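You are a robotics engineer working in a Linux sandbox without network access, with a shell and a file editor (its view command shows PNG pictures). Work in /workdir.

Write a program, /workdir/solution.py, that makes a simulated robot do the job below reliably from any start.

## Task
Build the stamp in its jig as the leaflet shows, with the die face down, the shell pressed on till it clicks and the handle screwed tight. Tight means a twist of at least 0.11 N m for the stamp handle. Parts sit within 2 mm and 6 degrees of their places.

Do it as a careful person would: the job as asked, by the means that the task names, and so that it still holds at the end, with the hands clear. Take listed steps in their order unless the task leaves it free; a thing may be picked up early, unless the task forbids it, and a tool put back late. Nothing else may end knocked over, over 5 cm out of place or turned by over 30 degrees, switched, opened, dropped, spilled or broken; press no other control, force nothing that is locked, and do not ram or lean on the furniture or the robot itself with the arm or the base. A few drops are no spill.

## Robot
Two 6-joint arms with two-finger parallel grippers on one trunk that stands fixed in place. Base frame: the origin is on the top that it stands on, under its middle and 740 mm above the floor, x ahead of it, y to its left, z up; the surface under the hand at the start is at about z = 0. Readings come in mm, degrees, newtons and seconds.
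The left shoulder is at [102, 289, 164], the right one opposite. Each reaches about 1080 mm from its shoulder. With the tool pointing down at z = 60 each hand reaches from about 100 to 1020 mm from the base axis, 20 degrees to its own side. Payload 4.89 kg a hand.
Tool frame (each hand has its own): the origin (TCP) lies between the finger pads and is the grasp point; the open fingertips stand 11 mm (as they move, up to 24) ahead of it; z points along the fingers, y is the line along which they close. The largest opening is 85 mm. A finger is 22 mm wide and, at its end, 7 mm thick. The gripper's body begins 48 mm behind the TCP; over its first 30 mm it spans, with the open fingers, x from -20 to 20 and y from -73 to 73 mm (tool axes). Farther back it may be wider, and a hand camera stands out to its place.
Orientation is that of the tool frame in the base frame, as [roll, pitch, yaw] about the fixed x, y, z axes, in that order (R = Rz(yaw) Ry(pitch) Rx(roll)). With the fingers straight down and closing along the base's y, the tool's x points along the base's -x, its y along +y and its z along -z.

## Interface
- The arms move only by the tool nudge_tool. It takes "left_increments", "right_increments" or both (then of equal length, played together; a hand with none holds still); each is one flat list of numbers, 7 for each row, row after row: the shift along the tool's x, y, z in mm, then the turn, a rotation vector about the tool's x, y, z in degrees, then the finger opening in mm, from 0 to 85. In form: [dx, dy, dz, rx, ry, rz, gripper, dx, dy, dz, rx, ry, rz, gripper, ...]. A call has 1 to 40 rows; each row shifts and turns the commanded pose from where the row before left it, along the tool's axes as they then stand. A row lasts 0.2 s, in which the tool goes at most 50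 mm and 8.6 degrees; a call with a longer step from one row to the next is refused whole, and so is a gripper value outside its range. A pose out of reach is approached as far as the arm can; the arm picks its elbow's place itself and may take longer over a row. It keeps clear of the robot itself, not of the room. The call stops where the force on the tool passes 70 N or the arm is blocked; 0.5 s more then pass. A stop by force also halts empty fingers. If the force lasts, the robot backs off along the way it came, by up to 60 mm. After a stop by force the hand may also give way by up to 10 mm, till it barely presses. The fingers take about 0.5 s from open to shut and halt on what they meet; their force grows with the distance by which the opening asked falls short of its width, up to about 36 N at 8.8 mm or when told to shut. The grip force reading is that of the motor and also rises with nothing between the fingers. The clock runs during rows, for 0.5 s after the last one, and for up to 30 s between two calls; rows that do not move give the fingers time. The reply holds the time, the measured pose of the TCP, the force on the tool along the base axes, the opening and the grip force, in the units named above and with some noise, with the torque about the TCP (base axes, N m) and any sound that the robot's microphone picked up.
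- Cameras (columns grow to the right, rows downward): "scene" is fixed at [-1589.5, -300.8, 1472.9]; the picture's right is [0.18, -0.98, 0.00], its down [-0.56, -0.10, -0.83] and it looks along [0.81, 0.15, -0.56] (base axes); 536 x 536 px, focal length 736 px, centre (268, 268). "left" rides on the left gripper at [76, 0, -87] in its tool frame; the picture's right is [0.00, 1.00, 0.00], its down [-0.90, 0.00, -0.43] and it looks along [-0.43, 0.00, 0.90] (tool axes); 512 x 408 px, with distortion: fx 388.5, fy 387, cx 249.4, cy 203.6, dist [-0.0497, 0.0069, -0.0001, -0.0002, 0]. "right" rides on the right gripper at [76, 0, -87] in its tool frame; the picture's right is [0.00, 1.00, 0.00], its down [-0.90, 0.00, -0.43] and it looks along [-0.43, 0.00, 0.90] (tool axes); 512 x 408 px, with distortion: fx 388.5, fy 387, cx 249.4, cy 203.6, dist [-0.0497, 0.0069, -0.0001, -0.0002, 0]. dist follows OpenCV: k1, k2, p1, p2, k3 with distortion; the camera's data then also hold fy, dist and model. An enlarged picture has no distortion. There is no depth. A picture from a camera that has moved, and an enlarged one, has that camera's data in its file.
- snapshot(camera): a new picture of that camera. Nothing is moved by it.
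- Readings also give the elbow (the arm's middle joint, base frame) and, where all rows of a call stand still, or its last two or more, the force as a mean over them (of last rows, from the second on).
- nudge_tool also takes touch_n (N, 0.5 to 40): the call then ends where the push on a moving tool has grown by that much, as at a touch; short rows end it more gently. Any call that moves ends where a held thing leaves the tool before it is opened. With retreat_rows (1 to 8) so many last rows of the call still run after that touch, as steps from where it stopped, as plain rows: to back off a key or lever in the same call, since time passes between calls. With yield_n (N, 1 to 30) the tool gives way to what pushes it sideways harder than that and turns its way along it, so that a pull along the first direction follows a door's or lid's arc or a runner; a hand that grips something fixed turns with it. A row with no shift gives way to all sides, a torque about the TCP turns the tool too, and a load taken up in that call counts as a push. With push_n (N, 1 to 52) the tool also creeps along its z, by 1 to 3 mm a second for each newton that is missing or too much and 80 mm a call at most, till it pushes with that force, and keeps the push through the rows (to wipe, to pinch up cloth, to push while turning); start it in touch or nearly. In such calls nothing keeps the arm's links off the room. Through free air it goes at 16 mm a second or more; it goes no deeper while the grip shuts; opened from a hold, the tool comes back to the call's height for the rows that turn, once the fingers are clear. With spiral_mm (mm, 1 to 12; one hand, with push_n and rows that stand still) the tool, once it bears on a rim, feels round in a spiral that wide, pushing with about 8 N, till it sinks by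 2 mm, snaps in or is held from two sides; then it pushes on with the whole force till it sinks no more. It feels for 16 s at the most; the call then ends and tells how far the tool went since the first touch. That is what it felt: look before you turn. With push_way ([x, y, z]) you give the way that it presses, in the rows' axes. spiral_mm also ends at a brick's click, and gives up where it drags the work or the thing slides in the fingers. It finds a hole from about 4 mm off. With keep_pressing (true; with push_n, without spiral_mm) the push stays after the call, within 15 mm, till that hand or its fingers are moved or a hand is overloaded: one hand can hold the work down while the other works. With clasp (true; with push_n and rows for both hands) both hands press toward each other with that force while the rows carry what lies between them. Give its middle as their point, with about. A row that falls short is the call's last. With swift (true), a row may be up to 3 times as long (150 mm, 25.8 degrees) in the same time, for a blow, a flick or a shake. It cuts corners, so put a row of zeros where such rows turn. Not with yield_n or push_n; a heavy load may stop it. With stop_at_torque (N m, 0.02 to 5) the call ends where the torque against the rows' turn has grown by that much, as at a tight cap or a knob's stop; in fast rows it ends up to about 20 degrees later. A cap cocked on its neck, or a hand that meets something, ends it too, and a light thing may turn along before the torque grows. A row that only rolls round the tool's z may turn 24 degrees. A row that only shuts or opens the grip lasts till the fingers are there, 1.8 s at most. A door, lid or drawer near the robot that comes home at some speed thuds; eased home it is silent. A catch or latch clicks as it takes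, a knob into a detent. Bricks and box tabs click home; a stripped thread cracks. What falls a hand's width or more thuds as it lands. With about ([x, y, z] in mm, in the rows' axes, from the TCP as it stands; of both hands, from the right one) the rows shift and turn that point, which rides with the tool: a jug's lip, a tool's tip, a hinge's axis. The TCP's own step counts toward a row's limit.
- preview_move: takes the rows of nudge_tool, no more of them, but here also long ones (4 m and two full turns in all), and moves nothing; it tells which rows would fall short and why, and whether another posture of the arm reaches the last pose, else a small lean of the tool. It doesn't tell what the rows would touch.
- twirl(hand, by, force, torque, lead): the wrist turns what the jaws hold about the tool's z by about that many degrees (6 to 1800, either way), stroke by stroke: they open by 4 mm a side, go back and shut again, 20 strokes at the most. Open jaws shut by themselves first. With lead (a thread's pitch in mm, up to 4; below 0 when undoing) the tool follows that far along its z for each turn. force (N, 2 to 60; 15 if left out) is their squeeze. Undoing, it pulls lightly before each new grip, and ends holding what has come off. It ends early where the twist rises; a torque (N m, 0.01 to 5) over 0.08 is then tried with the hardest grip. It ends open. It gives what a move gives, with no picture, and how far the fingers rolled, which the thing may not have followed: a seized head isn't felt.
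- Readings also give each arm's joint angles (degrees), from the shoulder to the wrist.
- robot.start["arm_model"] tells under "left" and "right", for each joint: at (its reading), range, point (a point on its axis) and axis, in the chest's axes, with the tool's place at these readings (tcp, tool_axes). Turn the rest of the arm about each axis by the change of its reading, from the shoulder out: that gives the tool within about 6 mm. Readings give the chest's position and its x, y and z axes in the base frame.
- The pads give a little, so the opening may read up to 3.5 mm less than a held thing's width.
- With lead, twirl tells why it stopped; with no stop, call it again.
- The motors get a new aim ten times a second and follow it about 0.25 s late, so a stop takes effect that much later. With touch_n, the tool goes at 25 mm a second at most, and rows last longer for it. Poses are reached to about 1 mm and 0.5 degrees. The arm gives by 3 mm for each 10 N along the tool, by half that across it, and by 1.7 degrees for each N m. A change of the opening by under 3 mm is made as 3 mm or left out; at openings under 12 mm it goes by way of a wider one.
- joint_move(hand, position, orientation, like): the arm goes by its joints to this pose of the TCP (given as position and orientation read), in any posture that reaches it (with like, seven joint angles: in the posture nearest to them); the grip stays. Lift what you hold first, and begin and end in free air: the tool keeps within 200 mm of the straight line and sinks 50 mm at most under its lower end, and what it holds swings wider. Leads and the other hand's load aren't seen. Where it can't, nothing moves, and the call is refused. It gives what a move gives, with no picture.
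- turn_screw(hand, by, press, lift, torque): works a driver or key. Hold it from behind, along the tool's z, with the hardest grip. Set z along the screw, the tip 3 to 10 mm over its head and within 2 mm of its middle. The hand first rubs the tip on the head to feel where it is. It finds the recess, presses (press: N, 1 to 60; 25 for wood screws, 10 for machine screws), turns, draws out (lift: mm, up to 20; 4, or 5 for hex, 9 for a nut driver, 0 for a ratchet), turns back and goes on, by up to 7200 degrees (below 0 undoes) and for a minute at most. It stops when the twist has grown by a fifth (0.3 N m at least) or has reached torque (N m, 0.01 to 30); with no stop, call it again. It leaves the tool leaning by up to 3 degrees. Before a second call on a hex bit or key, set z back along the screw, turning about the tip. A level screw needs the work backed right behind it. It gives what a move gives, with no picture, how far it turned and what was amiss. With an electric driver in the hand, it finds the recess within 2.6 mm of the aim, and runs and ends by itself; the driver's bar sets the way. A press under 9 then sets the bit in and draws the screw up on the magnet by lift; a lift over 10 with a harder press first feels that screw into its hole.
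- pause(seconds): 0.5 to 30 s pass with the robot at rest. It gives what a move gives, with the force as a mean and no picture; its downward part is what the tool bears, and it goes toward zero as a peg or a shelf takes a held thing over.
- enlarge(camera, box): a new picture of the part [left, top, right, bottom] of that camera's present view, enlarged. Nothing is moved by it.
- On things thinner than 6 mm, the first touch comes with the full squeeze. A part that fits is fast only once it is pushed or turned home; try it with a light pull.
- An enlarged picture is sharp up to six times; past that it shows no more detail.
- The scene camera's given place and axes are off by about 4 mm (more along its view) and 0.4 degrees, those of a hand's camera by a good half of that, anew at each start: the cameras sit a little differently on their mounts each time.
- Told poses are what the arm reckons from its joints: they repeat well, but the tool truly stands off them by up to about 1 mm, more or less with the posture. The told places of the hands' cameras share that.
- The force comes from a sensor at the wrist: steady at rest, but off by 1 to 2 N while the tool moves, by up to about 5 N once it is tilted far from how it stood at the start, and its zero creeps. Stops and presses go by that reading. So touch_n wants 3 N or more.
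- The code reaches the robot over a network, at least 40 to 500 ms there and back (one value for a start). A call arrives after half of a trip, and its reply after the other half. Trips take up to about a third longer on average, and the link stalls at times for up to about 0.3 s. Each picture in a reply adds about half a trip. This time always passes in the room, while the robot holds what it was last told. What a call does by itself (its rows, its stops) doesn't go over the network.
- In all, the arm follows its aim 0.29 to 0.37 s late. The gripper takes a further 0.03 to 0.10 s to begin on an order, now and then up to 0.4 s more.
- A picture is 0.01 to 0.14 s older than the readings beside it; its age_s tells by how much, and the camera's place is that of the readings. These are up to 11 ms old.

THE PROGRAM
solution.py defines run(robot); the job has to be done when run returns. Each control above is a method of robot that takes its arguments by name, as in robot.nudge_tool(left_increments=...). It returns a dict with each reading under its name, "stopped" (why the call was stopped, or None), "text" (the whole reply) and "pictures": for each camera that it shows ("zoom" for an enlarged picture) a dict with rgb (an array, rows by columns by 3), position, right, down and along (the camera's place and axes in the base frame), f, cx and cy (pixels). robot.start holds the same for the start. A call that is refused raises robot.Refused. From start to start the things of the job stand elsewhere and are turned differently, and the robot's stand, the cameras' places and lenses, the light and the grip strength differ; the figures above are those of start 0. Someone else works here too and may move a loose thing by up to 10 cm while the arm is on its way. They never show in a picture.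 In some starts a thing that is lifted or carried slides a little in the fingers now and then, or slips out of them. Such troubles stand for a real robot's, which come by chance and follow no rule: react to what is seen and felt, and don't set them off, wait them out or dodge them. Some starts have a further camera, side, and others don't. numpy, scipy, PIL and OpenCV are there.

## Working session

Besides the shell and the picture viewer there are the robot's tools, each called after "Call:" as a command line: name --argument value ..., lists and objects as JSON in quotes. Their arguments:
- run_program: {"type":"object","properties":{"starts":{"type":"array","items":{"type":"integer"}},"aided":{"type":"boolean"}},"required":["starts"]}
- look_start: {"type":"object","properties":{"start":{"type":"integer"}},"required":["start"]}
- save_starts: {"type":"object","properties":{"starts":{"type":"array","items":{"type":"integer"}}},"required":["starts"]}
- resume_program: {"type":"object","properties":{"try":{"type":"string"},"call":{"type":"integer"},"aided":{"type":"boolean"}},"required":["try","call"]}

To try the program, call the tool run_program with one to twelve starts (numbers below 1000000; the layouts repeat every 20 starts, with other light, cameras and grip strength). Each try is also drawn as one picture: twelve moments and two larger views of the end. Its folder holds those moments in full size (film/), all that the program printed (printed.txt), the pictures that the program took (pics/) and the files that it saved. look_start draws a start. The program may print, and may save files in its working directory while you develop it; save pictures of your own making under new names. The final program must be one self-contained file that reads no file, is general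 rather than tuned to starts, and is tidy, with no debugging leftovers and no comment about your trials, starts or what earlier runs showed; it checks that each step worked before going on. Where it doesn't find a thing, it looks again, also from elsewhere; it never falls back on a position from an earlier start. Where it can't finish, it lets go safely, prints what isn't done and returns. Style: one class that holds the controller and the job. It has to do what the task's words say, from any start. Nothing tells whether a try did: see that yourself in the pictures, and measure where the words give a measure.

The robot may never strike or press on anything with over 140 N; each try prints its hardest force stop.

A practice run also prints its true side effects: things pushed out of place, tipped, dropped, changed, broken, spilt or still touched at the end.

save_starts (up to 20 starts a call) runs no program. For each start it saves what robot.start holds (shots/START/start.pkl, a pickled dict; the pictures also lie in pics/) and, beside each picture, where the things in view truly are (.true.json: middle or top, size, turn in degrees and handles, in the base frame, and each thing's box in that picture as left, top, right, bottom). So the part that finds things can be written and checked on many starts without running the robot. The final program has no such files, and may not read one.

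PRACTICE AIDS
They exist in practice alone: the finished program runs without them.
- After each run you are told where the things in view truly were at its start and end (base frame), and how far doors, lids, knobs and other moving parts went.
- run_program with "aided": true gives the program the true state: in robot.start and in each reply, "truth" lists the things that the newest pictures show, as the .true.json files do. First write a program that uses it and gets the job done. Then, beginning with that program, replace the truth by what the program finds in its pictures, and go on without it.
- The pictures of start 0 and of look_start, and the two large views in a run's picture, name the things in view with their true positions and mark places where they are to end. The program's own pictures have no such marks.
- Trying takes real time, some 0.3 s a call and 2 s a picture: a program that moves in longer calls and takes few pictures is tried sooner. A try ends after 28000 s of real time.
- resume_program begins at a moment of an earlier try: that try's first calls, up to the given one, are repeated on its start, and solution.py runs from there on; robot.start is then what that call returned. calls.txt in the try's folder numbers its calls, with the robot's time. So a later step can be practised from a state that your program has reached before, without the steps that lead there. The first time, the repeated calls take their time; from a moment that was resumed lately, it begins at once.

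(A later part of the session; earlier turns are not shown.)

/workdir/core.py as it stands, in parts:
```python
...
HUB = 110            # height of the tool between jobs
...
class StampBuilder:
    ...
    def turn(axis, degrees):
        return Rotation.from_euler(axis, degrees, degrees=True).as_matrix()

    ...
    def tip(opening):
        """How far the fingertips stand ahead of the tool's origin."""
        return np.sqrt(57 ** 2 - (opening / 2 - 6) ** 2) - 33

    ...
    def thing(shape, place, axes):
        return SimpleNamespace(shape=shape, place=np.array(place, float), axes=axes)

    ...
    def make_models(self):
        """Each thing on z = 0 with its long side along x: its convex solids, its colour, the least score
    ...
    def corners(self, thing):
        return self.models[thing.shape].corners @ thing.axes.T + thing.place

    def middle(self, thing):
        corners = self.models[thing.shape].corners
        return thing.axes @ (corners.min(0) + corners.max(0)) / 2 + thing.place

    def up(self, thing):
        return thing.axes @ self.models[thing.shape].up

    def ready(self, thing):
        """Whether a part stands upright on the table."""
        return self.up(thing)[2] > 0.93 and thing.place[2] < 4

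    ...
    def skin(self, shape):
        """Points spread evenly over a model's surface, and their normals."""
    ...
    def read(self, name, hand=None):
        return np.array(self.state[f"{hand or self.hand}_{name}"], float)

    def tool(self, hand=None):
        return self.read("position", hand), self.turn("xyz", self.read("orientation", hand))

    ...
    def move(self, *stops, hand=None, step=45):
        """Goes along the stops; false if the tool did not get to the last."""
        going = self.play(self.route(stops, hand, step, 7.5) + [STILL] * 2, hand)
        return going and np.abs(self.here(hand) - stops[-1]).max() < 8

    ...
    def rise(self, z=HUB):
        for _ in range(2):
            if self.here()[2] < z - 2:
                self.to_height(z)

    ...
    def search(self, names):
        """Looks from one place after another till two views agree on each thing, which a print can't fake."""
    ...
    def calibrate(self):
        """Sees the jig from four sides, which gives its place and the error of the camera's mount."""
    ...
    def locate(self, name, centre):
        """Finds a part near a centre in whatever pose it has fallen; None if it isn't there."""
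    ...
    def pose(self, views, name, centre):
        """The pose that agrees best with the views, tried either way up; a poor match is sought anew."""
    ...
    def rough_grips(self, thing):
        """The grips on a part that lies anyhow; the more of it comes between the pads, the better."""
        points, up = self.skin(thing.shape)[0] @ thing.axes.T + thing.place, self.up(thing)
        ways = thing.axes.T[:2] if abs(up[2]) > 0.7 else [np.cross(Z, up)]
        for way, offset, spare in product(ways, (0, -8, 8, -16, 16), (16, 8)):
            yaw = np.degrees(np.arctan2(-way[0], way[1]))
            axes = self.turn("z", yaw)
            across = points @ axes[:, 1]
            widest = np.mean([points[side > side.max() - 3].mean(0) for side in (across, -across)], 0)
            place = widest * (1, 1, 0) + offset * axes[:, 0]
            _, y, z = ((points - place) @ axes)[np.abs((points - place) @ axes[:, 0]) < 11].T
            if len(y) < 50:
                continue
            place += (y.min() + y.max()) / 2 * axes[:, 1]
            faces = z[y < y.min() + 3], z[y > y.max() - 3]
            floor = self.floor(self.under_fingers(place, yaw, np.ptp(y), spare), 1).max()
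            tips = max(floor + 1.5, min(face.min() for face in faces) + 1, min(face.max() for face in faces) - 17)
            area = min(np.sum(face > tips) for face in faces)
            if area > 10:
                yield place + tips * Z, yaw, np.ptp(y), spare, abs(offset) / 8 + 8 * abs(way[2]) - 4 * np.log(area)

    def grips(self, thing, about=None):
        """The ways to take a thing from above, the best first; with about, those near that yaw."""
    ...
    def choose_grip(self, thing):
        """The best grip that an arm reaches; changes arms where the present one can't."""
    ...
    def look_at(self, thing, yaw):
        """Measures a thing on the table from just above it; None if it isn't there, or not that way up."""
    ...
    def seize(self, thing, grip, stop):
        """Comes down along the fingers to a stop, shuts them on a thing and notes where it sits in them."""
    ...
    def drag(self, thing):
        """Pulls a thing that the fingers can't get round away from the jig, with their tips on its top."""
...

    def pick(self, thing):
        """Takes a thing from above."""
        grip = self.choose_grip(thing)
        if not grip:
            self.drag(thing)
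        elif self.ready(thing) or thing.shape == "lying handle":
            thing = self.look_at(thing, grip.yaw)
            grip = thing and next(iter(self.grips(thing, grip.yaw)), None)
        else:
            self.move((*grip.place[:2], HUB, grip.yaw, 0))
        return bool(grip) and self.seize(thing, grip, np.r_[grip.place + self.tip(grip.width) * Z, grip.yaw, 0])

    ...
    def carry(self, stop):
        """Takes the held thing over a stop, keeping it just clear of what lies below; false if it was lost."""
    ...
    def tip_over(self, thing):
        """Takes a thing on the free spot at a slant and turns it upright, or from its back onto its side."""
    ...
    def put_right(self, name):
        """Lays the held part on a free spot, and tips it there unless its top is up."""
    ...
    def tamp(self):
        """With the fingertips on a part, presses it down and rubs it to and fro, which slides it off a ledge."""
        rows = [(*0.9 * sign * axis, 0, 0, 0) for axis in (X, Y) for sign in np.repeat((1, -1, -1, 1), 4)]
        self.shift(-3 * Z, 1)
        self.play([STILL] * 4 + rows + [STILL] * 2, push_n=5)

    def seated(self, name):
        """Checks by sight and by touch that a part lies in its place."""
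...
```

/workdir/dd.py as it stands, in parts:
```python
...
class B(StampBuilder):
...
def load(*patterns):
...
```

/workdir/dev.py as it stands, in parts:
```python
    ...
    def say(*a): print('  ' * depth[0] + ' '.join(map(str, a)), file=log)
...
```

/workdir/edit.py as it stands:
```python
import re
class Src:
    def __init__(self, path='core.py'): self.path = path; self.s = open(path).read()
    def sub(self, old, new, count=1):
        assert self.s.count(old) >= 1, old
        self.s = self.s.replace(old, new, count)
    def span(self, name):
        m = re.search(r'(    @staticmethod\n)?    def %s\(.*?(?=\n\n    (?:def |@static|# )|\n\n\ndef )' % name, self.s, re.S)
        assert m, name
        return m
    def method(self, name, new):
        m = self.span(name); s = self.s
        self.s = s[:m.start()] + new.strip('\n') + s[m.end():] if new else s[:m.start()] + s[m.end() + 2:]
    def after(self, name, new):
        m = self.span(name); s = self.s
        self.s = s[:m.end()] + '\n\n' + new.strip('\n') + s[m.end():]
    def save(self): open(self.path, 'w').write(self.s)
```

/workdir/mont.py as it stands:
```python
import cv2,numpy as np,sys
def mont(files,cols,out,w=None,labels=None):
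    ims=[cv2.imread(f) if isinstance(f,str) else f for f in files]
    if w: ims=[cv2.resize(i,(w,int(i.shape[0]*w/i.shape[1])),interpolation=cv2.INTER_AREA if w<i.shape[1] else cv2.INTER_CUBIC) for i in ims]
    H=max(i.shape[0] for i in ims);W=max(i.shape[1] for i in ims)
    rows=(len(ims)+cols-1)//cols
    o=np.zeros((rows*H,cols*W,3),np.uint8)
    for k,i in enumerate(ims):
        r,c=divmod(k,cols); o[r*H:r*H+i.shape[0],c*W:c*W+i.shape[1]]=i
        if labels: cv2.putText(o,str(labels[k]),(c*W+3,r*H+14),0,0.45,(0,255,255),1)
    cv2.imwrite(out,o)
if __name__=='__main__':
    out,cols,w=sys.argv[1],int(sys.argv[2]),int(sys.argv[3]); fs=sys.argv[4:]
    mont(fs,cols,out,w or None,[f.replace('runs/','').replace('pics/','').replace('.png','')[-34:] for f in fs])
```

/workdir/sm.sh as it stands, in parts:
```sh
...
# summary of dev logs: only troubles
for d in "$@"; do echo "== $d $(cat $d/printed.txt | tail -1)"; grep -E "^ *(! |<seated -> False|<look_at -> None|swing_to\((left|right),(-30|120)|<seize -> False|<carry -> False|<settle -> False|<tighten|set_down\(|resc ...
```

```bash
cd /workdir; grep -h BADGE runs/035*/log.txt | awk '{print $2,$3,$4,$8}' | sort | uniq | tr '\n' ';'; echo; grep -A3 -E "^ *(drag|retake)\(" runs/035*/log.txt | sed -e 's/runs.035_start//' -e 's/.log.txt[-:] */ /' -e 's/shape=//g' -e 's/place=//g' -e 's/stopped in row//' -e 's/the force on the tool changed by as much as was asked; the commanded pose now/touch/' | cut -c1-170 | head -30; grep -h "<free_spot" runs/035*/log.txt | awk '{print $3}' | sort | uniq -c | tr '\n' ';'; grep -c SHORT runs/035*/log.txt
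```

```text
die -0.34 1 t0;die -0.35 1 t0;die -0.36 1 t0;die -0.37 1 t0;die -0.39 1 t0;shell 0.01 -1 t19;shell 0.04 -1 t21;shell 0.05 -1 t30;shell 0.07 -1 t0;shell 0.98 1 t0;shell 0.99 1 t0;shell 1.0 1 t0;shell 1.02 1 t0;shell 1.03 1 t0;shell 1.05 1 t0;shell 1.09 1 t0;
24 retake() t=870.3 #514
24 probe(handle) t=871.8 #515
24 <probe -> -6.5 @[340.7,50.9,111.8,-0.4,-0.2] w=3.2  
24 <retake -> False @[340.7,50.9,111.8,-0.4,-0.2] w=3.2  
--
24 retake() t=969.6 #567
24 probe(handle) t=971.1 #568
24 <probe -> -5.1 @[341.7,49.9,113.2,-0.4,0.1] w=3.6  
24 <retake -> False @[341.7,49.9,113.2,-0.4,0.1] w=3.6  
--
26 retake() t=1145.5 #671
26 probe(handle) t=1147.3 #672
26 <probe -> -6.2 @[290.4,0.9,112.1,-0.1,-0] w=3.3  
26 <retake -> False @[290.4,0.9,112.1,-0.1,-0] w=3.3  
--
26 retake() t=1258.9 #724
26 probe(handle) t=1260.8 #725
26 <probe -> -6.4 @[289.7,-0.1,111.9,0.2,0.3] w=3.3  
26 <retake -> False @[289.7,-0.1,111.9,0.2,0.3] w=3.3  
--
29 retake() t=1060.2 #602
29 probe(handle) t=1061.9 #603
29 <probe -> -5.2 @[340.5,0.3,113.1,-0.2,0.1] w=3.1  
29 <retake -> False @[340.5,0.3,113.1,-0.2,0.1] w=3.1  
--
29 retake() t=1170.8 #655
29 probe(handle) t=1172.5 #656
29 <probe -> -6.4 @[341,0.1,111.9,0.1,0.1] w=3.9  
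29 <retake -> False @[341,0.1,111.9,0.1,0.1] w=3.9  
--
      3 [140,80,0,-90,0];      5 [180,80,0,-90,0];      3 [200,100,0,-90,0];      2 [200,180,0,-90,0];     15 [200,80,0,-90,0];      1 [260,160,0,-90,0];      2 [360,180,0,-90,0];      1 [360,220,0,-90,0];runs/035_start24/log.txt:0
runs/035_start26/log.txt:0
runs/035_start29/log.txt:0
runs/035_start39/log.txt:0
```

```bash
cd /workdir; grep -n "pick(<shape=felt place=\[288.9" runs/034_start24/log.txt | head -1 | cut -c1-150; cat core.py > solution.py; cat >> solution.py <<'E'


def run(robot):
    b = StampBuilder.__new__(StampBuilder)
    b.robot, b.state, b.hand, b.opening, b.heard, b.slack = robot, robot.start, "right", dict(left=85., right=85.), "", np.zeros(3)
    b.models = b.make_models(); b.jigs = dict(right=np.array([340, 50, 90.]))
    call = b.call
    def c(k, **a):
        r = call(k, **a); print(r['right_position'], r['right_contact_force'], str(r['stopped'])[:60]); return r
    b.call = c
    b.drag(b.thing("felt", (287.3, 55.2, 8.3), np.eye(3)))
    b.rise(); b.opening['right'] = 85; b.move((300, 50, 130, 0, 0)); robot.snapshot(camera='right')
E
```

```text
365:  pick(<shape=felt place=[288.9,55.2,8.3] score=0.94 yaw=59.1 tilt=22>) t=663.8 #402
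```

Call:
resume_program --try "034_start24" --call 402

```text
start 24: the program ran to its end; ended at 683 s after 6 calls; force stops 0; side effects: none; picture: runs/036_start24/film.png
truly, at the start (base frame, mm): stamp frame middle [230.0, 94.0, 8.0], turned 131.0 degrees; stamp die middle [418.0, -46.0, 5.0], turned -133.0 degrees; ink felt middle [202.0, 210.0, 5.0], turned -12.0 degrees; stamp shell middle [222.0, -88.0, 14.0], turned -59.0 degrees; stamp handle middle [322.0, -245.0, 14.0], turned 172.0 degrees; leaflet middle [626.0, 32.0, 133.0], turned -86.0 degrees; box of label rolls middle [700.0, -500.0, 31.0], turned -97.0 degrees; pack of photo paper middle [662.0, 607.0, 39.0], turned -93.0 degrees
truly, at the end (base frame, mm): stamp frame middle [340.0, 50.0, 20.0], turned -90.0 degrees; stamp die middle [340.0, 50.0, 17.0], turned -90.0 degrees; ink felt middle [284.0, 56.0, 12.0], turned -111.0 degrees; stamp shell middle [222.0, -88.0, 14.0], turned -59.0 degrees; stamp handle middle [322.0, -245.0, 14.0], turned 172.0 degrees; leaflet middle [626.0, 32.0, 133.0], turned -86.0 degrees
[286.9, 55.1, 109.2] [-0.8, -0.1, -0.1] None
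[287.5, 55.8, 43.4] [-0.5, -0.1, 1.6] stopped in row 25 (right hand): the force on the tool change
[257.7, 58.1, 29.0] [-0.4, -0.3, 0.0] None
[257.3, 57.9, 110.6] [0.1, -0.2, -0.4] None
[300.2, 50.1, 129.5] [-0.7, 0.4, 0.3] None
```

```bash
cd /workdir; cp core.py core_036.py; python3 - <<'E'
from edit import Src
s=Src()
s.method('drag','')
s.method('pick','''
    def pick(self, thing):
        """Takes a thing from above."""
        grip = self.choose_grip(thing)
        if grip and (self.ready(thing) or thing.shape == "lying handle"):
            thing = self.look_at(thing, grip.yaw)
            grip = thing and next(iter(self.grips(thing, grip.yaw)), None)
        elif grip:
            self.move((*grip.place[:2], HUB, grip.yaw, 0))
        return bool(grip) and self.seize(thing, grip, np.r_[grip.place + self.tip(grip.width) * Z, grip.yaw, 0])
''')
s.sub('''        ways = thing.axes.T[:2] if abs(up[2]) > 0.7 else [np.cross(Z, up)]
        for way, offset, spare in product(ways, (0, -8, 8, -16, 16), (16, 8)):
''','''        ways = [(np.cross(Z, up), 0)]
        if abs(up[2]) > 0.7:
            ways = [(way, 8 * abs(way[2])) for way in thing.axes.T[:2]] + [(np.cross(Z, up), 15)]
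        for (way, cost), offset, spare in product(ways, (0, -8, 8, -16, 16), (16, 8)):
''')
s.sub("abs(offset) / 8 + 8 * abs(way[2]) - 4 * np.log(area)","cost + abs(offset) / 8 - 4 * np.log(area)")
s.save()
E
cat > t9.py <<'E'
from dd import *
import re, core_036, collections
class B0(core_036.StampBuilder): __init__ = B.__init__
b, b0 = B(), B0(); n = collections.Counter(); rng = np.random.default_rng(0)
from scipy.optimize import minimize
# synthetic: parts leaning on the plate's edge
jig = dict(jig=b.thing('jig', (0, 0, 0), np.eye(3)), walls=b.thing('walls', (0, 0, 0), np.eye(3)), frame=b.thing('frame', (0, 0, 12), np.eye(3)))
for name in ('die', 'felt', 'shell', 'frame'):
    b.things = b0.things = {k: v for k, v in jig.items() if name != 'frame' or k != 'frame'}
    for k in range(60):
        A = b.turn('x', rng.uniform(15, 40)) @ b.turn('z', rng.uniform(0, 180)); t = b.thing(name, (0, 0, 0), A)
        t.place[2] -= b.corners(t)[:, 2].min()
        P = b.skin(name)[0] @ A.T + t.place
        t.place[1] = -42 - P[P[:, 2] < 12][:, 1].max(); t.place[0] = rng.uniform(-50, 50)
        P = b.skin(name)[0] @ A.T + t.place
        if P[:, 1].max() < -40 or (P[(P[:, 1] > -26.5) & (abs(P[:, 0]) < 36.4), 2] < 18).any() or b.middle(t)[1] > -43: continue
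        n[name, bool(b0.grips(t)), bool(b.grips(t))] += 1
print(sorted(n.items()))
E
python3 t9.py
```

```text
[(('die', False, True), 3), (('die', True, True), 13), (('felt', False, True), 3), (('felt', True, True), 27), (('frame', True, True), 16), (('shell', True, True), 15)]
```

```bash
cd /workdir; cat core.py > solution.py; cat >> solution.py <<'E'


def run(robot):
    import pickle
    d = pickle.load(open('/workdir/runs/034_start24/loc402.pkl', 'rb'))[0] if False else None
    b = StampBuilder.__new__(StampBuilder)
    b.robot, b.state, b.hand, b.opening, b.heard, b.slack = robot, robot.start, "right", dict(left=85., right=85.), "", np.zeros(3)
    b.models = b.make_models(); b.jigs = dict(right=np.array([340, 50, 90.])); b.swing = dict(right=None, left=90)
    b.spread = qmc.Sobol(6, seed=0).random(4096) * 2 - 1; b.todo = ['felt']; b.held = None
    A = b.turn('z', 90)
    b.things = dict(jig=b.thing('jig', (340, 50, 0), A), walls=b.thing('walls', (340, 50, 0), A), frame=b.thing('frame', (340, 50, 12), A))
    t = b.thing('felt', PLACE, np.array(AXES))
    print([vars(g) for g in b.grips(t)[:1]])
    print(b.pick(t), b.read('grip_width'))
    b.put_right('felt')
    b.rise(); b.opening['right'] = 85; b.move((300, 50, 230, 0, 0)); robot.snapshot(camera='right')
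E
python3 - >> solution.py <<'E'
from dd import *
d=pickle.load(open('runs/034_start24/loc402.pkl','rb'))[0]; b=B(); b.things=d['things']; r=b.pose(d['views'],'felt',d['centre'])
print('PLACE =',r.place.tolist()); print('AXES =',r.axes.tolist())
E
```

```text
(no output)
```

Call:
resume_program --try "034_start24" --call 402

```text
start 24: the program ran to its end; ended at 692 s after 14 calls; force stops 0; side effects: none; picture: runs/037_start24/film.png
truly, at the start (base frame, mm): stamp frame middle [230.0, 94.0, 8.0], turned 131.0 degrees; stamp die middle [418.0, -46.0, 5.0], turned -133.0 degrees; ink felt middle [202.0, 210.0, 5.0], turned -12.0 degrees; stamp shell middle [222.0, -88.0, 14.0], turned -59.0 degrees; stamp handle middle [322.0, -245.0, 14.0], turned 172.0 degrees; leaflet middle [626.0, 32.0, 133.0], turned -86.0 degrees; box of label rolls middle [700.0, -500.0, 31.0], turned -97.0 degrees; pack of photo paper middle [662.0, 607.0, 39.0], turned -93.0 degrees
truly, at the end (base frame, mm): stamp frame middle [340.0, 50.0, 20.0], turned -90.0 degrees; stamp die middle [340.0, 50.0, 17.0], turned -90.0 degrees; ink felt middle [201.0, 70.0, 5.0], turned 151.0 degrees; stamp shell middle [222.0, -88.0, 14.0], turned -59.0 degrees; stamp handle middle [322.0, -245.0, 14.0], turned 172.0 degrees; leaflet middle [626.0, 32.0, 133.0], turned -86.0 degrees
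[{'place': array([279.17994017,  54.9912661 ,   7.94104906]), 'yaw': np.float64(1.2934247098246203), 'width': np.float64(55.279958698630026), 'opening': np.float64(71.27995869863003), 'proper': False, 'cost': np.float64(-5.806610645765491)}]
True 50.8
```

```bash
cd /workdir; cat > hd.py <<'E'


def experiment(b, truth, say):
    rng = np.random.default_rng(int(b.robot.start['pictures']['left']['rgb'].sum()) % 100003 + 5)
    insert0, settle0, seize0 = b.insert, b.settle, b.seize
    mode = [rng.choice(['drop', 'drop', 'slide'])]; armed = [False]; left = [2]
    def insert(name):
        armed[0] = name == 'handle' and mode[0] == 'drop' and left[0] > 0
        return insert0(name)
    def settle(stop):
        if not armed[0]: return settle0(stop)
        armed[0] = False; left[0] -= 1
        e = rng.normal(0, 0.8, 2); settle0(stop + np.r_[e, 0, 0, 0]); say('DROP handle', e)
        o = b.opening[b.hand]; b.grip(36)
        return False
    def seize(thing, grip, stop):
        if mode[0] == 'slide' and thing.shape == 'handle' and grip.proper and stop[2] < 70:
            e = rng.uniform(-2, 2); say('SLIDE', e)
            r = seize0(thing, grip, stop + (0, 0, 6, 0, 0))
            if r: b.held.origin[2] -= 6; b.held.place[2] -= 6; b.held.place[0] += e
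            return r
        return seize0(thing, grip, stop)
    b.insert, b.settle, b.seize = insert, settle, seize
E
cat core.py hd.py dev.py > solution.py
```

```text
(no output)
```

Call:
run_program --starts '[2,4,5,6,8,9,13,17]' --aided true

```text
start 2: the program ran to its end; ended at 561 s after 286 calls; force stops 0; side effects: none; picture: runs/038_start2/film.png
truly, at the start (base frame, mm): stamp frame middle [364.0, -183.0, 8.0], turned -37.0 degrees; stamp die middle [219.0, 137.0, 5.0], turned -94.0 degrees; ink felt middle [295.0, 175.0, 5.0], turned 61.0 degrees; stamp shell middle [206.0, 12.0, 14.0], turned -12.0 degrees; stamp handle middle [223.0, -155.0, 14.0], turned 115.0 degrees; leaflet middle [635.0, -72.0, 133.0], turned -86.0 degrees; box of label rolls middle [700.0, -550.0, 31.0], turned -97.0 degrees; pack of photo paper middle [662.0, 557.0, 39.0], turned -93.0 degrees
truly, at the end (base frame, mm): stamp frame middle [340.0, 0.0, 20.0], turned -91.0 degrees; stamp die middle [340.0, 0.0, 17.0], turned -91.0 degrees; ink felt middle [340.0, 0.0, 27.0], turned 89.0 degrees; stamp shell middle [340.0, 0.0, 33.0], turned -91.0 degrees; stamp handle middle [340.0, 0.0, 66.0], turned 59.0 degrees; leaflet middle [635.0, -72.0, 133.0], turned -86.0 degrees
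The stamp is built.

start 4: the program ran to its end; ended at 600 s after 289 calls; force stops 0; side effects: none; picture: runs/038_start4/film.png
truly, at the start (base frame, mm): stamp frame middle [230.0, 94.0, 8.0], turned 131.0 degrees; stamp die middle [418.0, -46.0, 5.0], turned -133.0 degrees; ink felt middle [202.0, 210.0, 5.0], turned -12.0 degrees; stamp shell middle [222.0, -88.0, 14.0], turned -59.0 degrees; stamp handle middle [322.0, -245.0, 14.0], turned 172.0 degrees; leaflet middle [626.0, 32.0, 133.0], turned -86.0 degrees
truly, at the end (base frame, mm): stamp frame middle [340.0, 50.0, 20.0], turned 89.0 degrees; stamp die middle [340.0, 49.0, 17.0], turned -91.0 degrees; ink felt middle [340.0, 49.0, 27.0], turned -91.0 degrees; stamp shell middle [340.0, 50.0, 33.0], turned -91.0 degrees; stamp handle middle [340.0, 50.0, 66.0], turned 86.0 degrees; leaflet middle [626.0, 32.0, 133.0], turned -86.0 degrees
The stamp is built.

start 5: the program ran to its end; ended at 617 s after 265 calls; force stops 0; side effects: none; picture: runs/038_start5/film.png
truly, at the start (base frame, mm): stamp frame middle [128.0, 130.0, 8.0], turned -45.0 degrees; stamp die middle [174.0, 46.0, 5.0], turned -138.0 degrees; ink felt middle [336.0, 142.0, 5.0], turned 155.0 degrees; stamp shell middle [146.0, -47.0, 14.0], turned 97.0 degrees; stamp handle middle [325.0, -167.0, 14.0], turned 134.0 degrees; leaflet middle [607.0, -75.0, 133.0], turned -95.0 degrees; pack of photo paper middle [612.0, 557.0, 39.0], turned -93.0 degrees
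truly, at the end (base frame, mm): stamp frame middle [290.0, 0.0, 20.0], turned -91.0 degrees; stamp die middle [290.0, 0.0, 17.0], turned -91.0 degrees; ink felt middle [290.0, 0.0, 27.0], turned 89.0 degrees; stamp shell middle [290.0, 0.0, 33.0], turned 90.0 degrees; stamp handle middle [290.0, 0.0, 66.0], turned -79.0 degrees; leaflet middle [607.0, -75.0, 133.0], turned -95.0 degrees
The stamp is built.

start 6: the program ran to its end; ended at 659 s after 278 calls; force stops 0; side effects: none; picture: runs/038_start6/film.png
truly, at the start (base frame, mm): stamp frame middle [270.0, -147.0, 8.0], turned 179.0 degrees; stamp die middle [377.0, 198.0, 5.0], turned -58.0 degrees; ink felt middle [131.0, 84.0, 5.0], turned -154.0 degrees; stamp shell middle [392.0, -59.0, 14.0], turned -168.0 degrees; stamp handle middle [381.0, -222.0, 14.0], turned 33.0 degrees; box of label rolls middle [650.0, -550.0, 31.0], turned -97.0 degrees; leaflet middle [592.0, -63.0, 133.0], turned -99.0 degrees
truly, at the end (base frame, mm): stamp frame middle [290.0, 0.0, 20.0], turned 89.0 degrees; stamp die middle [290.0, 0.0, 17.0], turned -91.0 degrees; ink felt middle [290.0, -1.0, 27.0], turned -91.0 degrees; stamp shell middle [290.0, 0.0, 33.0], turned -91.0 degrees; stamp handle middle [290.0, 0.0, 66.0], turned -72.0 degrees; leaflet middle [592.0, -63.0, 133.0], turned -99.0 degrees
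The stamp is built.

start 8: the program ran to its end; ended at 833 s after 459 calls; force stops 0; side effects: none; picture: runs/038_start8/film.png
truly, at the start (base frame, mm): stamp frame middle [287.0, 76.0, 8.0], turned -22.0 degrees; stamp die middle [382.0, 69.0, 5.0], turned -30.0 degrees; ink felt middle [326.0, 143.0, 5.0], turned 154.0 degrees; stamp shell middle [466.0, 17.0, 14.0], turned 171.0 degrees; stamp handle middle [262.0, -160.0, 14.0], turned -12.0 degrees; leaflet middle [638.0, -168.0, 133.0], turned -90.0 degrees; pack of photo paper middle [662.0, 507.0, 39.0], turned -93.0 degrees; pack of photo paper middle [660.0, 510.0, 13.0], turned -86.0 degrees
truly, at the end (base frame, mm): stamp frame middle [340.0, -50.0, 20.0], turned -91.0 degrees; stamp die middle [340.0, -50.0, 17.0], turned -91.0 degrees; ink felt middle [340.0, -50.0, 27.0], turned 89.0 degrees; stamp shell middle [340.0, -50.0, 33.0], turned 89.0 degrees; stamp handle middle [340.0, -50.0, 66.0], turned -178.0 degrees; leaflet middle [638.0, -168.0, 133.0], turned -90.0 degrees
The stamp is built.

start 9: the program ran to its end; ended at 548 s after 268 calls; force stops 0; side effects: none; picture: runs/038_start9/film.png
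truly, at the start (base frame, mm): stamp frame middle [337.0, 129.0, 8.0], turned -83.0 degrees; stamp die middle [185.0, 45.0, 5.0], turned 167.0 degrees; ink felt middle [467.0, 110.0, 5.0], turned -78.0 degrees; stamp shell middle [370.0, -154.0, 14.0], turned -42.0 degrees; stamp handle middle [235.0, -47.0, 14.0], turned -82.0 degrees; leaflet middle [648.0, 33.0, 133.0], turned -90.0 degrees; box of label rolls middle [700.0, -550.0, 31.0], turned -97.0 degrees; pack of photo paper middle [662.0, 557.0, 39.0], turned -93.0 degrees; pack of photo paper middle [660.0, 560.0, 13.0], turned -86.0 degrees
truly, at the end (base frame, mm): stamp frame middle [340.0, 0.0, 20.0], turned -91.0 degrees; stamp die middle [340.0, 0.0, 17.0], turned 89.0 degrees; ink felt middle [340.0, 0.0, 27.0], turned -91.0 degrees; stamp shell middle [340.0, 0.0, 33.0], turned -91.0 degrees; stamp handle middle [340.0, 0.0, 66.0], turned 103.0 degrees; leaflet middle [648.0, 33.0, 133.0], turned -90.0 degrees
The stamp is built.

start 13: the program ran to its end; ended at 625 s after 313 calls; force stops 0; side effects: none; picture: runs/038_start13/film.png
truly, at the start (base frame, mm): stamp frame middle [169.0, 67.0, 8.0], turned 95.0 degrees; stamp die middle [160.0, -40.0, 5.0], turned 32.0 degrees; ink felt middle [344.0, -204.0, 5.0], turned -38.0 degrees; stamp shell middle [207.0, -145.0, 14.0], turned -37.0 degrees; stamp handle middle [436.0, -88.0, 14.0], turned -124.0 degrees; leaflet middle [610.0, -91.0, 133.0], turned -91.0 degrees; box of label rolls middle [650.0, -600.0, 31.0], turned -97.0 degrees
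truly, at the end (base frame, mm): stamp frame middle [290.0, -50.0, 20.0], turned 89.0 degrees; stamp shell middle [290.0, -50.0, 33.0], turned -91.0 degrees; stamp handle middle [290.0, -50.0, 66.0], turned 81.0 degrees; leaflet middle [610.0, -91.0, 133.0], turned -91.0 degrees
The stamp is built.

start 17: the program ran to its end; ended at 707 s after 405 calls; force stops 0; side effects: none; picture: runs/038_start17/film.png
truly, at the start (base frame, mm): leaflet middle [615.0, -51.0, 133.0], turned -106.0 degrees; box of label rolls middle [700.0, -550.0, 31.0], turned -97.0 degrees
truly, at the end (base frame, mm): stamp frame middle [340.0, 0.0, 20.0], turned -90.0 degrees; stamp shell middle [340.0, 0.0, 33.0], turned 89.0 degrees; stamp handle middle [340.0, 0.0, 66.0], turned 108.0 degrees; leaflet middle [615.0, -51.0, 133.0], turned -106.0 degrees
The stamp is built.
```

```bash
cd /workdir; for f in runs/038_*; do echo "$f: $(sed -n '/install(handle/,$p' $f/log.txt | grep -E "DROP|SLIDE|<locate|<retake|<probe|<screw|<roll|sank|pop|crack" | sed -E -e 's/^ *DROP.*/D/' -e 's/^ *SLIDE (.....).*/SL\1/' -e 's/^ *<locate.* t([0-9]+) *$/L\1/' -e 's/^ *<retake -> (.).*/R\1/' -e 's/^ *<screw -> (.).*/S\1/' -e 's/^ *<probe -> ([-0-9.]*).*/p\1/' -e 's/^ *<roll -> (.).*T=([-0-9.]*).*/\1\2/' -e 's/.*sank.*/sank/' | tr '\n' ' ')"; done | cut -c1-330
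```

```text
runs/038_start13: D p5 RT T0.01 T0.01 T0.02 T0.01 T0.0 T0.02 T0.03 F-0.06 T0.02 T0.1 T0.11 T0.11 T0.13 T0.14 T0.16 T0.16 T0.17 T0.17 T0.19 p0.54 p0.34 ST 
runs/038_start17: D p4.4 RT T0.03 T0.02 T0.03 T0.04 T0.03 T0.03 T0.03 F-0.08 T0.07 T0.14 T0.14 T0.17 T0.15 T0.18 T0.22 p-0.56 p-0.56 ST 
runs/038_start2: D p5.7 RT T0.03 T0.04 T0.05 T0.02 T0.02 T0.04 T0.03 F-0.14 T0.06 T0.13 T0.15 T0.17 T0.17 T0.18 T0.2 T0.22 p0.94 p0.74 ST 
runs/038_start4: L0 SL-1.34 T-0.01 T0.0 T0.0 T0.0 T0.01 T0.0 T-0.01 F-0.14 T-0.02 T0.08 T0.11 T0.12 T0.13 T0.15 T0.16 p0.64 p0.94 ST 
runs/038_start5: SL-1.57 T0.01 T0.02 T0.03 T0.02 T0.01 T0.03 T0.0 F-0.1 T0.01 T0.11 T0.12 T0.12 T0.15 T0.14 T0.16 T0.2 p-0.26 p-0.16 ST 
runs/038_start6: D p4.8 RT T0.02 T0.01 T0.02 T0.01 T0.01 T0.01 T0.0 F-0.14 T-0.01 T0.1 T0.11 T0.12 T0.13 T0.16 T0.18 p0.04 p-0.06 ST 
runs/038_start8: D p-5.6 RF L85 L85 D p-6.5 RF L86 L86 T0.03 T0.01 T0.01 T0.02 T0.01 T0.02 T0.01 F-0.1 T0.01 T0.1 T0.11 T0.14 T0.15 T0.15 T0.18 p0.14 p0.14 ST 
runs/038_start9: D p5 RT T0.02 T0.01 T0.01 T0.0 T0.02 T0.01 T0.01 F-0.14 T0.04 T0.11 T0.13 T0.14 T0.15 T0.17 p0.24 p0.04 ST 
```

```bash
cd /workdir; cp core.py core_039.py; cat core.py dev.py > solution.py; cat > summ.sh <<'E'
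#!/bin/bash
# one line per run: events other than the plain flow
for f in "$@"; do echo "$(basename $f): $(grep -E "^install|DROP|<locate|<retake|<tamp|sank|gave up|left the tool|<seize -> False|<look_at -> None|<seated -> False|<tip_over -> None|SHORT|blocked|pop|crack|<search|<calibrate|<carry -> False" $f/log.txt | sed -E -e 's/^install\((..).*/|\1/' -e 's/^ *DROP.*/D/' -e 's/^ *<locate -> None.*/Lnone/' -e 's/^ *<locate.* t([0-9]+) *$/L\1/' -e 's/^ *<locate.*/L/' -e 's/^ *<retake -> (.).*/R\1/' -e 's/.*<tamp.*/tamp/' -e 's/.*sank.*/spiral/' -e 's/.*left the tool.*/slip/' -e 's/.*<seize.*/miss/' -e 's/.*<look_at.*/gone/' -e 's/.*<seated.*/x/' -e 's/.*<tip_over.*/tipfail/' -e 's/.*SHORT.*/SHORT/' -e 's/.*blocked.*/BLOCKED/' -e 's/.*<search.*/s/' -e 's/.*<calibrate.*/cal/' -e 's/.*<carry.*/cF/' -e 's/.* pop .*/POP/' | cut -c1-40 | tr '\n' ' ')"; done
E
chmod +x summ.sh
```

```text
(no output)
```

Call:
run_program --starts '[40,41,43,44,45,46,47,48,49,50,51,52]' --aided true

```text
start 40: the program ran to its end; ended at 541 s after 278 calls; force stops 0; side effects: none; picture: runs/039_start40/film.png
truly, at the start (base frame, mm): stamp frame middle [397.0, 38.0, 8.0], turned -32.0 degrees; stamp die middle [400.0, 161.0, 5.0], turned -108.0 degrees; ink felt middle [212.0, 164.0, 5.0], turned -149.0 degrees; stamp shell middle [213.0, -141.0, 14.0], turned -159.0 degrees; stamp handle middle [164.0, 83.0, 14.0], turned 84.0 degrees; leaflet middle [571.0, 75.0, 133.0], turned -87.0 degrees; pack of photo paper middle [612.0, 607.0, 39.0], turned -93.0 degrees; pack of photo paper middle [610.0, 610.0, 13.0], turned -86.0 degrees
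truly, at the end (base frame, mm): stamp frame middle [290.0, 50.0, 20.0], turned -91.0 degrees; stamp die middle [290.0, 50.0, 17.0], turned -91.0 degrees; ink felt middle [290.0, 49.0, 27.0], turned -91.0 degrees; stamp shell middle [290.0, 50.0, 33.0], turned -91.0 degrees; stamp handle middle [290.0, 50.0, 66.0], turned 116.0 degrees; leaflet middle [571.0, 75.0, 133.0], turned -87.0 degrees
The stamp is built.

start 41: the program ran to its end; ended at 813 s after 370 calls; force stops 0; side effects: none; picture: runs/039_start41/film.png
truly, at the start (base frame, mm): stamp frame middle [431.0, 134.0, 8.0], turned -94.0 degrees; stamp die middle [114.0, 65.0, 5.0], turned -149.0 degrees; ink felt middle [346.0, 136.0, 5.0], turned -87.0 degrees; stamp shell middle [273.0, -138.0, 14.0], turned -166.0 degrees; stamp handle middle [463.0, 25.0, 14.0], turned -35.0 degrees; pack of photo paper middle [662.0, 557.0, 39.0], turned -93.0 degrees; pack of photo paper middle [660.0, 560.0, 13.0], turned -86.0 degrees; leaflet middle [630.0, 107.0, 133.0], turned -88.0 degrees
truly, at the end (base frame, mm): stamp frame middle [340.0, 0.0, 20.0], turned -91.0 degrees; stamp shell middle [340.0, 0.0, 33.0], turned -91.0 degrees; stamp handle middle [340.0, 0.0, 66.0], turned 78.0 degrees; leaflet middle [630.0, 107.0, 133.0], turned -88.0 degrees
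The stamp is built.

start 43: the program ran to its end; ended at 583 s after 285 calls; force stops 0; side effects: none; picture: runs/039_start43/film.png
truly, at the start (base frame, mm): stamp frame middle [211.0, -190.0, 8.0], turned 18.0 degrees; stamp die middle [274.0, 232.0, 5.0], turned 75.0 degrees; ink felt middle [354.0, -150.0, 5.0], turned -32.0 degrees; stamp shell middle [45.0, -110.0, 14.0], turned -151.0 degrees; stamp handle middle [72.0, -261.0, 14.0], turned -84.0 degrees; leaflet middle [544.0, -32.0, 133.0], turned -88.0 degrees; box of label rolls middle [600.0, -600.0, 31.0], turned -97.0 degrees
truly, at the end (base frame, mm): stamp frame middle [240.0, -50.0, 20.0], turned 89.0 degrees; stamp shell middle [240.0, -50.0, 33.0], turned -91.0 degrees; stamp handle middle [240.0, -50.0, 66.0], turned 116.0 degrees; leaflet middle [544.0, -32.0, 133.0], turned -88.0 degrees
The stamp is built.

start 44: the program ran to its end; ended at 619 s after 327 calls; force stops 0; side effects: none; picture: runs/039_start44/film.png
truly, at the start (base frame, mm): stamp frame middle [230.0, 94.0, 8.0], turned 131.0 degrees; stamp die middle [418.0, -46.0, 5.0], turned -133.0 degrees; ink felt middle [202.0, 210.0, 5.0], turned -12.0 degrees; stamp shell middle [222.0, -88.0, 14.0], turned -59.0 degrees; stamp handle middle [322.0, -245.0, 14.0], turned 172.0 degrees; leaflet middle [626.0, 32.0, 133.0], turned -86.0 degrees; box of label rolls middle [700.0, -500.0, 31.0], turned -97.0 degrees
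truly, at the end (base frame, mm): stamp frame middle [340.0, 50.0, 20.0], turned 89.0 degrees; stamp shell middle [340.0, 50.0, 33.0], turned -91.0 degrees; stamp handle middle [340.0, 50.0, 66.0], turned 56.0 degrees; leaflet middle [626.0, 32.0, 133.0], turned -86.0 degrees
The stamp is built.

start 45: the program ran to its end; ended at 669 s after 353 calls; force stops 0; side effects: none; picture: runs/039_start45/film.png
truly, at the start (base frame, mm): stamp frame middle [128.0, 130.0, 8.0], turned -45.0 degrees; stamp die middle [174.0, 46.0, 5.0], turned -138.0 degrees; ink felt middle [336.0, 142.0, 5.0], turned 155.0 degrees; stamp shell middle [146.0, -47.0, 14.0], turned 97.0 degrees; stamp handle middle [325.0, -167.0, 14.0], turned 134.0 degrees; leaflet middle [607.0, -75.0, 133.0], turned -95.0 degrees; pack of photo paper middle [612.0, 557.0, 39.0], turned -93.0 degrees; pack of photo paper middle [610.0, 560.0, 13.0], turned -86.0 degrees; box of label rolls middle [650.0, -550.0, 31.0], turned -97.0 degrees
truly, at the end (base frame, mm): stamp frame middle [290.0, 0.0, 20.0], turned -91.0 degrees; stamp die middle [291.0, -1.0, 17.0], turned -91.0 degrees; ink felt middle [291.0, 0.0, 27.0], turned 89.0 degrees; stamp shell middle [290.0, 0.0, 33.0], turned 89.0 degrees; stamp handle middle [290.0, 0.0, 66.0], turned -75.0 degrees; leaflet middle [607.0, -75.0, 133.0], turned -95.0 degrees
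The stamp is built.

start 46: the program ran to its end; ended at 579 s after 295 calls; force stops 0; side effects: none; picture: runs/039_start46/film.png
truly, at the start (base frame, mm): stamp frame middle [270.0, -147.0, 8.0], turned 179.0 degrees; stamp die middle [377.0, 198.0, 5.0], turned -58.0 degrees; ink felt middle [131.0, 84.0, 5.0], turned -154.0 degrees; stamp shell middle [392.0, -59.0, 14.0], turned -168.0 degrees; stamp handle middle [381.0, -222.0, 14.0], turned 33.0 degrees; box of label rolls middle [650.0, -550.0, 31.0], turned -97.0 degrees; leaflet middle [592.0, -63.0, 133.0], turned -99.0 degrees
truly, at the end (base frame, mm): stamp frame middle [290.0, 0.0, 20.0], turned 89.0 degrees; stamp shell middle [290.0, 0.0, 33.0], turned -91.0 degrees; stamp handle middle [290.0, 0.0, 66.0], turned -70.0 degrees; leaflet middle [592.0, -63.0, 133.0], turned -99.0 degrees
The stamp is built.

start 47: the program ran to its end; ended at 735 s after 333 calls; force stops 0; side effects: none; picture: runs/039_start47/film.png
truly, at the start (base frame, mm): stamp frame middle [293.0, -92.0, 8.0], turned -22.0 degrees; stamp die middle [313.0, 197.0, 5.0], turned -15.0 degrees; ink felt middle [437.0, 344.0, 5.0], turned 114.0 degrees; stamp shell middle [404.0, 208.0, 14.0], turned -130.0 degrees; stamp handle middle [362.0, -110.0, 14.0], turned 170.0 degrees; leaflet middle [633.0, 218.0, 133.0], turned -80.0 degrees; pack of photo paper middle [662.0, 657.0, 39.0], turned -93.0 degrees; pack of photo paper middle [660.0, 660.0, 13.0], turned -86.0 degrees
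truly, at the end (base frame, mm): stamp frame middle [341.0, 100.0, 20.0], turned -90.0 degrees; stamp die middle [341.0, 100.0, 17.0], turned -90.0 degrees; ink felt middle [341.0, 100.0, 27.0], turned 90.0 degrees; stamp shell middle [341.0, 100.0, 33.0], turned -90.0 degrees; stamp handle middle [341.0, 100.0, 66.0], turned -68.0 degrees; leaflet middle [633.0, 218.0, 133.0], turned -80.0 degrees
The stamp is built.

start 48: the program ran to its end; ended at 572 s after 274 calls; force stops 0; side effects: none; picture: runs/039_start48/film.png
truly, at the start (base frame, mm): stamp frame middle [287.0, 76.0, 8.0], turned -22.0 degrees; stamp die middle [382.0, 69.0, 5.0], turned -30.0 degrees; ink felt middle [326.0, 143.0, 5.0], turned 154.0 degrees; stamp shell middle [466.0, 17.0, 14.0], turned 171.0 degrees; stamp handle middle [262.0, -160.0, 14.0], turned -12.0 degrees; leaflet middle [638.0, -168.0, 133.0], turned -90.0 degrees; pack of photo paper middle [662.0, 507.0, 39.0], turned -93.0 degrees; pack of photo paper middle [660.0, 510.0, 13.0], turned -86.0 degrees
truly, at the end (base frame, mm): stamp frame middle [340.0, -51.0, 20.0], turned -90.0 degrees; stamp shell middle [340.0, -51.0, 33.0], turned 90.0 degrees; stamp handle middle [340.0, -51.0, 66.0], turned -78.0 degrees; leaflet middle [638.0, -168.0, 133.0], turned -90.0 degrees
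The stamp is built.

start 49: the program ran to its end; ended at 583 s after 303 calls; force stops 0; side effects: none; picture: runs/039_start49/film.png
truly, at the start (base frame, mm): pack of photo paper middle [662.0, 557.0, 39.0], turned -93.0 degrees; pack of photo paper middle [660.0, 560.0, 13.0], turned -86.0 degrees; leaflet middle [648.0, 33.0, 133.0], turned -90.0 degrees
truly, at the end (base frame, mm): stamp frame middle [340.0, 0.0, 20.0], turned -91.0 degrees; stamp shell middle [340.0, 0.0, 33.0], turned -91.0 degrees; stamp handle middle [340.0, 0.0, 66.0], turned 100.0 degrees; leaflet middle [648.0, 33.0, 133.0], turned -90.0 degrees
The stamp is built.

start 50: the program ran to its end; ended at 549 s after 270 calls; force stops 0; side effects: none; picture: runs/039_start50/film.png
truly, at the start (base frame, mm): stamp frame middle [312.0, -225.0, 8.0], turned -56.0 degrees; stamp die middle [472.0, 160.0, 5.0], turned 12.0 degrees; ink felt middle [220.0, 219.0, 5.0], turned 6.0 degrees; stamp shell middle [221.0, -193.0, 14.0], turned 121.0 degrees; stamp handle middle [395.0, -274.0, 14.0], turned -30.0 degrees; leaflet middle [605.0, -134.0, 133.0], turned -85.0 degrees; box of label rolls middle [700.0, -650.0, 31.0], turned -97.0 degrees; pack of photo paper middle [662.0, 457.0, 39.0], turned -93.0 degrees
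truly, at the end (base frame, mm): stamp frame middle [340.0, -100.0, 20.0], turned -90.0 degrees; stamp die middle [340.0, -100.0, 17.0], turned 90.0 degrees; ink felt middle [340.0, -101.0, 27.0], turned 90.0 degrees; stamp shell middle [340.0, -100.0, 33.0], turned 90.0 degrees; stamp handle middle [340.0, -100.0, 66.0], turned -67.0 degrees; leaflet middle [605.0, -134.0, 133.0], turned -85.0 degrees
The stamp is built.

start 51: the program ran to its end; ended at 565 s after 287 calls; force stops 0; side effects: none; picture: runs/039_start51/film.png
truly, at the start (base frame, mm): leaflet middle [503.0, -134.0, 133.0], turned -91.0 degrees; pack of photo paper middle [562.0, 557.0, 39.0], turned -93.0 degrees; pack of photo paper middle [560.0, 560.0, 13.0], turned -86.0 degrees
truly, at the end (base frame, mm): stamp shell middle [240.0, 0.0, 33.0], turned -91.0 degrees; stamp handle middle [240.0, 0.0, 66.0], turned 103.0 degrees; leaflet middle [503.0, -134.0, 133.0], turned -91.0 degrees
The stamp is built.

start 52: the program ran to its end; ended at 565 s after 267 calls; force stops 0; side effects: none; picture: runs/039_start52/film.png
truly, at the start (base frame, mm): stamp frame middle [288.0, 120.0, 8.0], turned -146.0 degrees; stamp die middle [291.0, 12.0, 5.0], turned -141.0 degrees; ink felt middle [394.0, -246.0, 5.0], turned -114.0 degrees; stamp shell middle [228.0, -190.0, 14.0], turned -145.0 degrees; stamp handle middle [420.0, -43.0, 14.0], turned -125.0 degrees; leaflet middle [647.0, -2.0, 133.0], turned -94.0 degrees; pack of photo paper middle [662.0, 457.0, 39.0], turned -93.0 degrees; box of label rolls middle [700.0, -650.0, 31.0], turned -97.0 degrees
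truly, at the end (base frame, mm): stamp frame middle [340.0, -100.0, 20.0], turned -90.0 degrees; stamp die middle [340.0, -100.0, 17.0], turned -90.0 degrees; ink felt middle [340.0, -100.0, 27.0], turned -90.0 degrees; stamp shell middle [340.0, -100.0, 33.0], turned -90.0 degrees; stamp handle middle [340.0, -100.0, 66.0], turned -64.0 degrees; leaflet middle [647.0, -2.0, 133.0], turned -94.0 degrees
The stamp is built.
```

```bash
cd /workdir; ./summ.sh runs/039_*
```

```text
039_start40: s cal |fr s |di |fe |sh miss L0 slip |ha 
039_start41: s cal |fr s |di |fe |sh slip |ha slip cF RF Lnone s L86 
039_start43: s cal |fr s |di |fe |sh slip |ha cal 
039_start44: s cal |fr s |di |fe |sh miss L0 |ha slip cF L0 
039_start45: s cal |fr s slip cF L0 |di tamp |fe slip cF L0 |sh slip cF L0 slip |ha 
039_start46: s cal |fr s |di |fe |sh slip |ha 
039_start47: s cal |fr s |di |fe |sh slip cF L0 spiral L0 slip |ha 
039_start48: s cal |fr s |di |fe |sh |ha 
039_start49: s cal |fr s |di |fe |sh slip |ha 
039_start50: s cal |fr s |di |fe |sh |ha 
039_start51: s cal |fr s |di |fe |sh cal slip |ha 
039_start52: s cal |fr s |di |fe |sh |ha 
```

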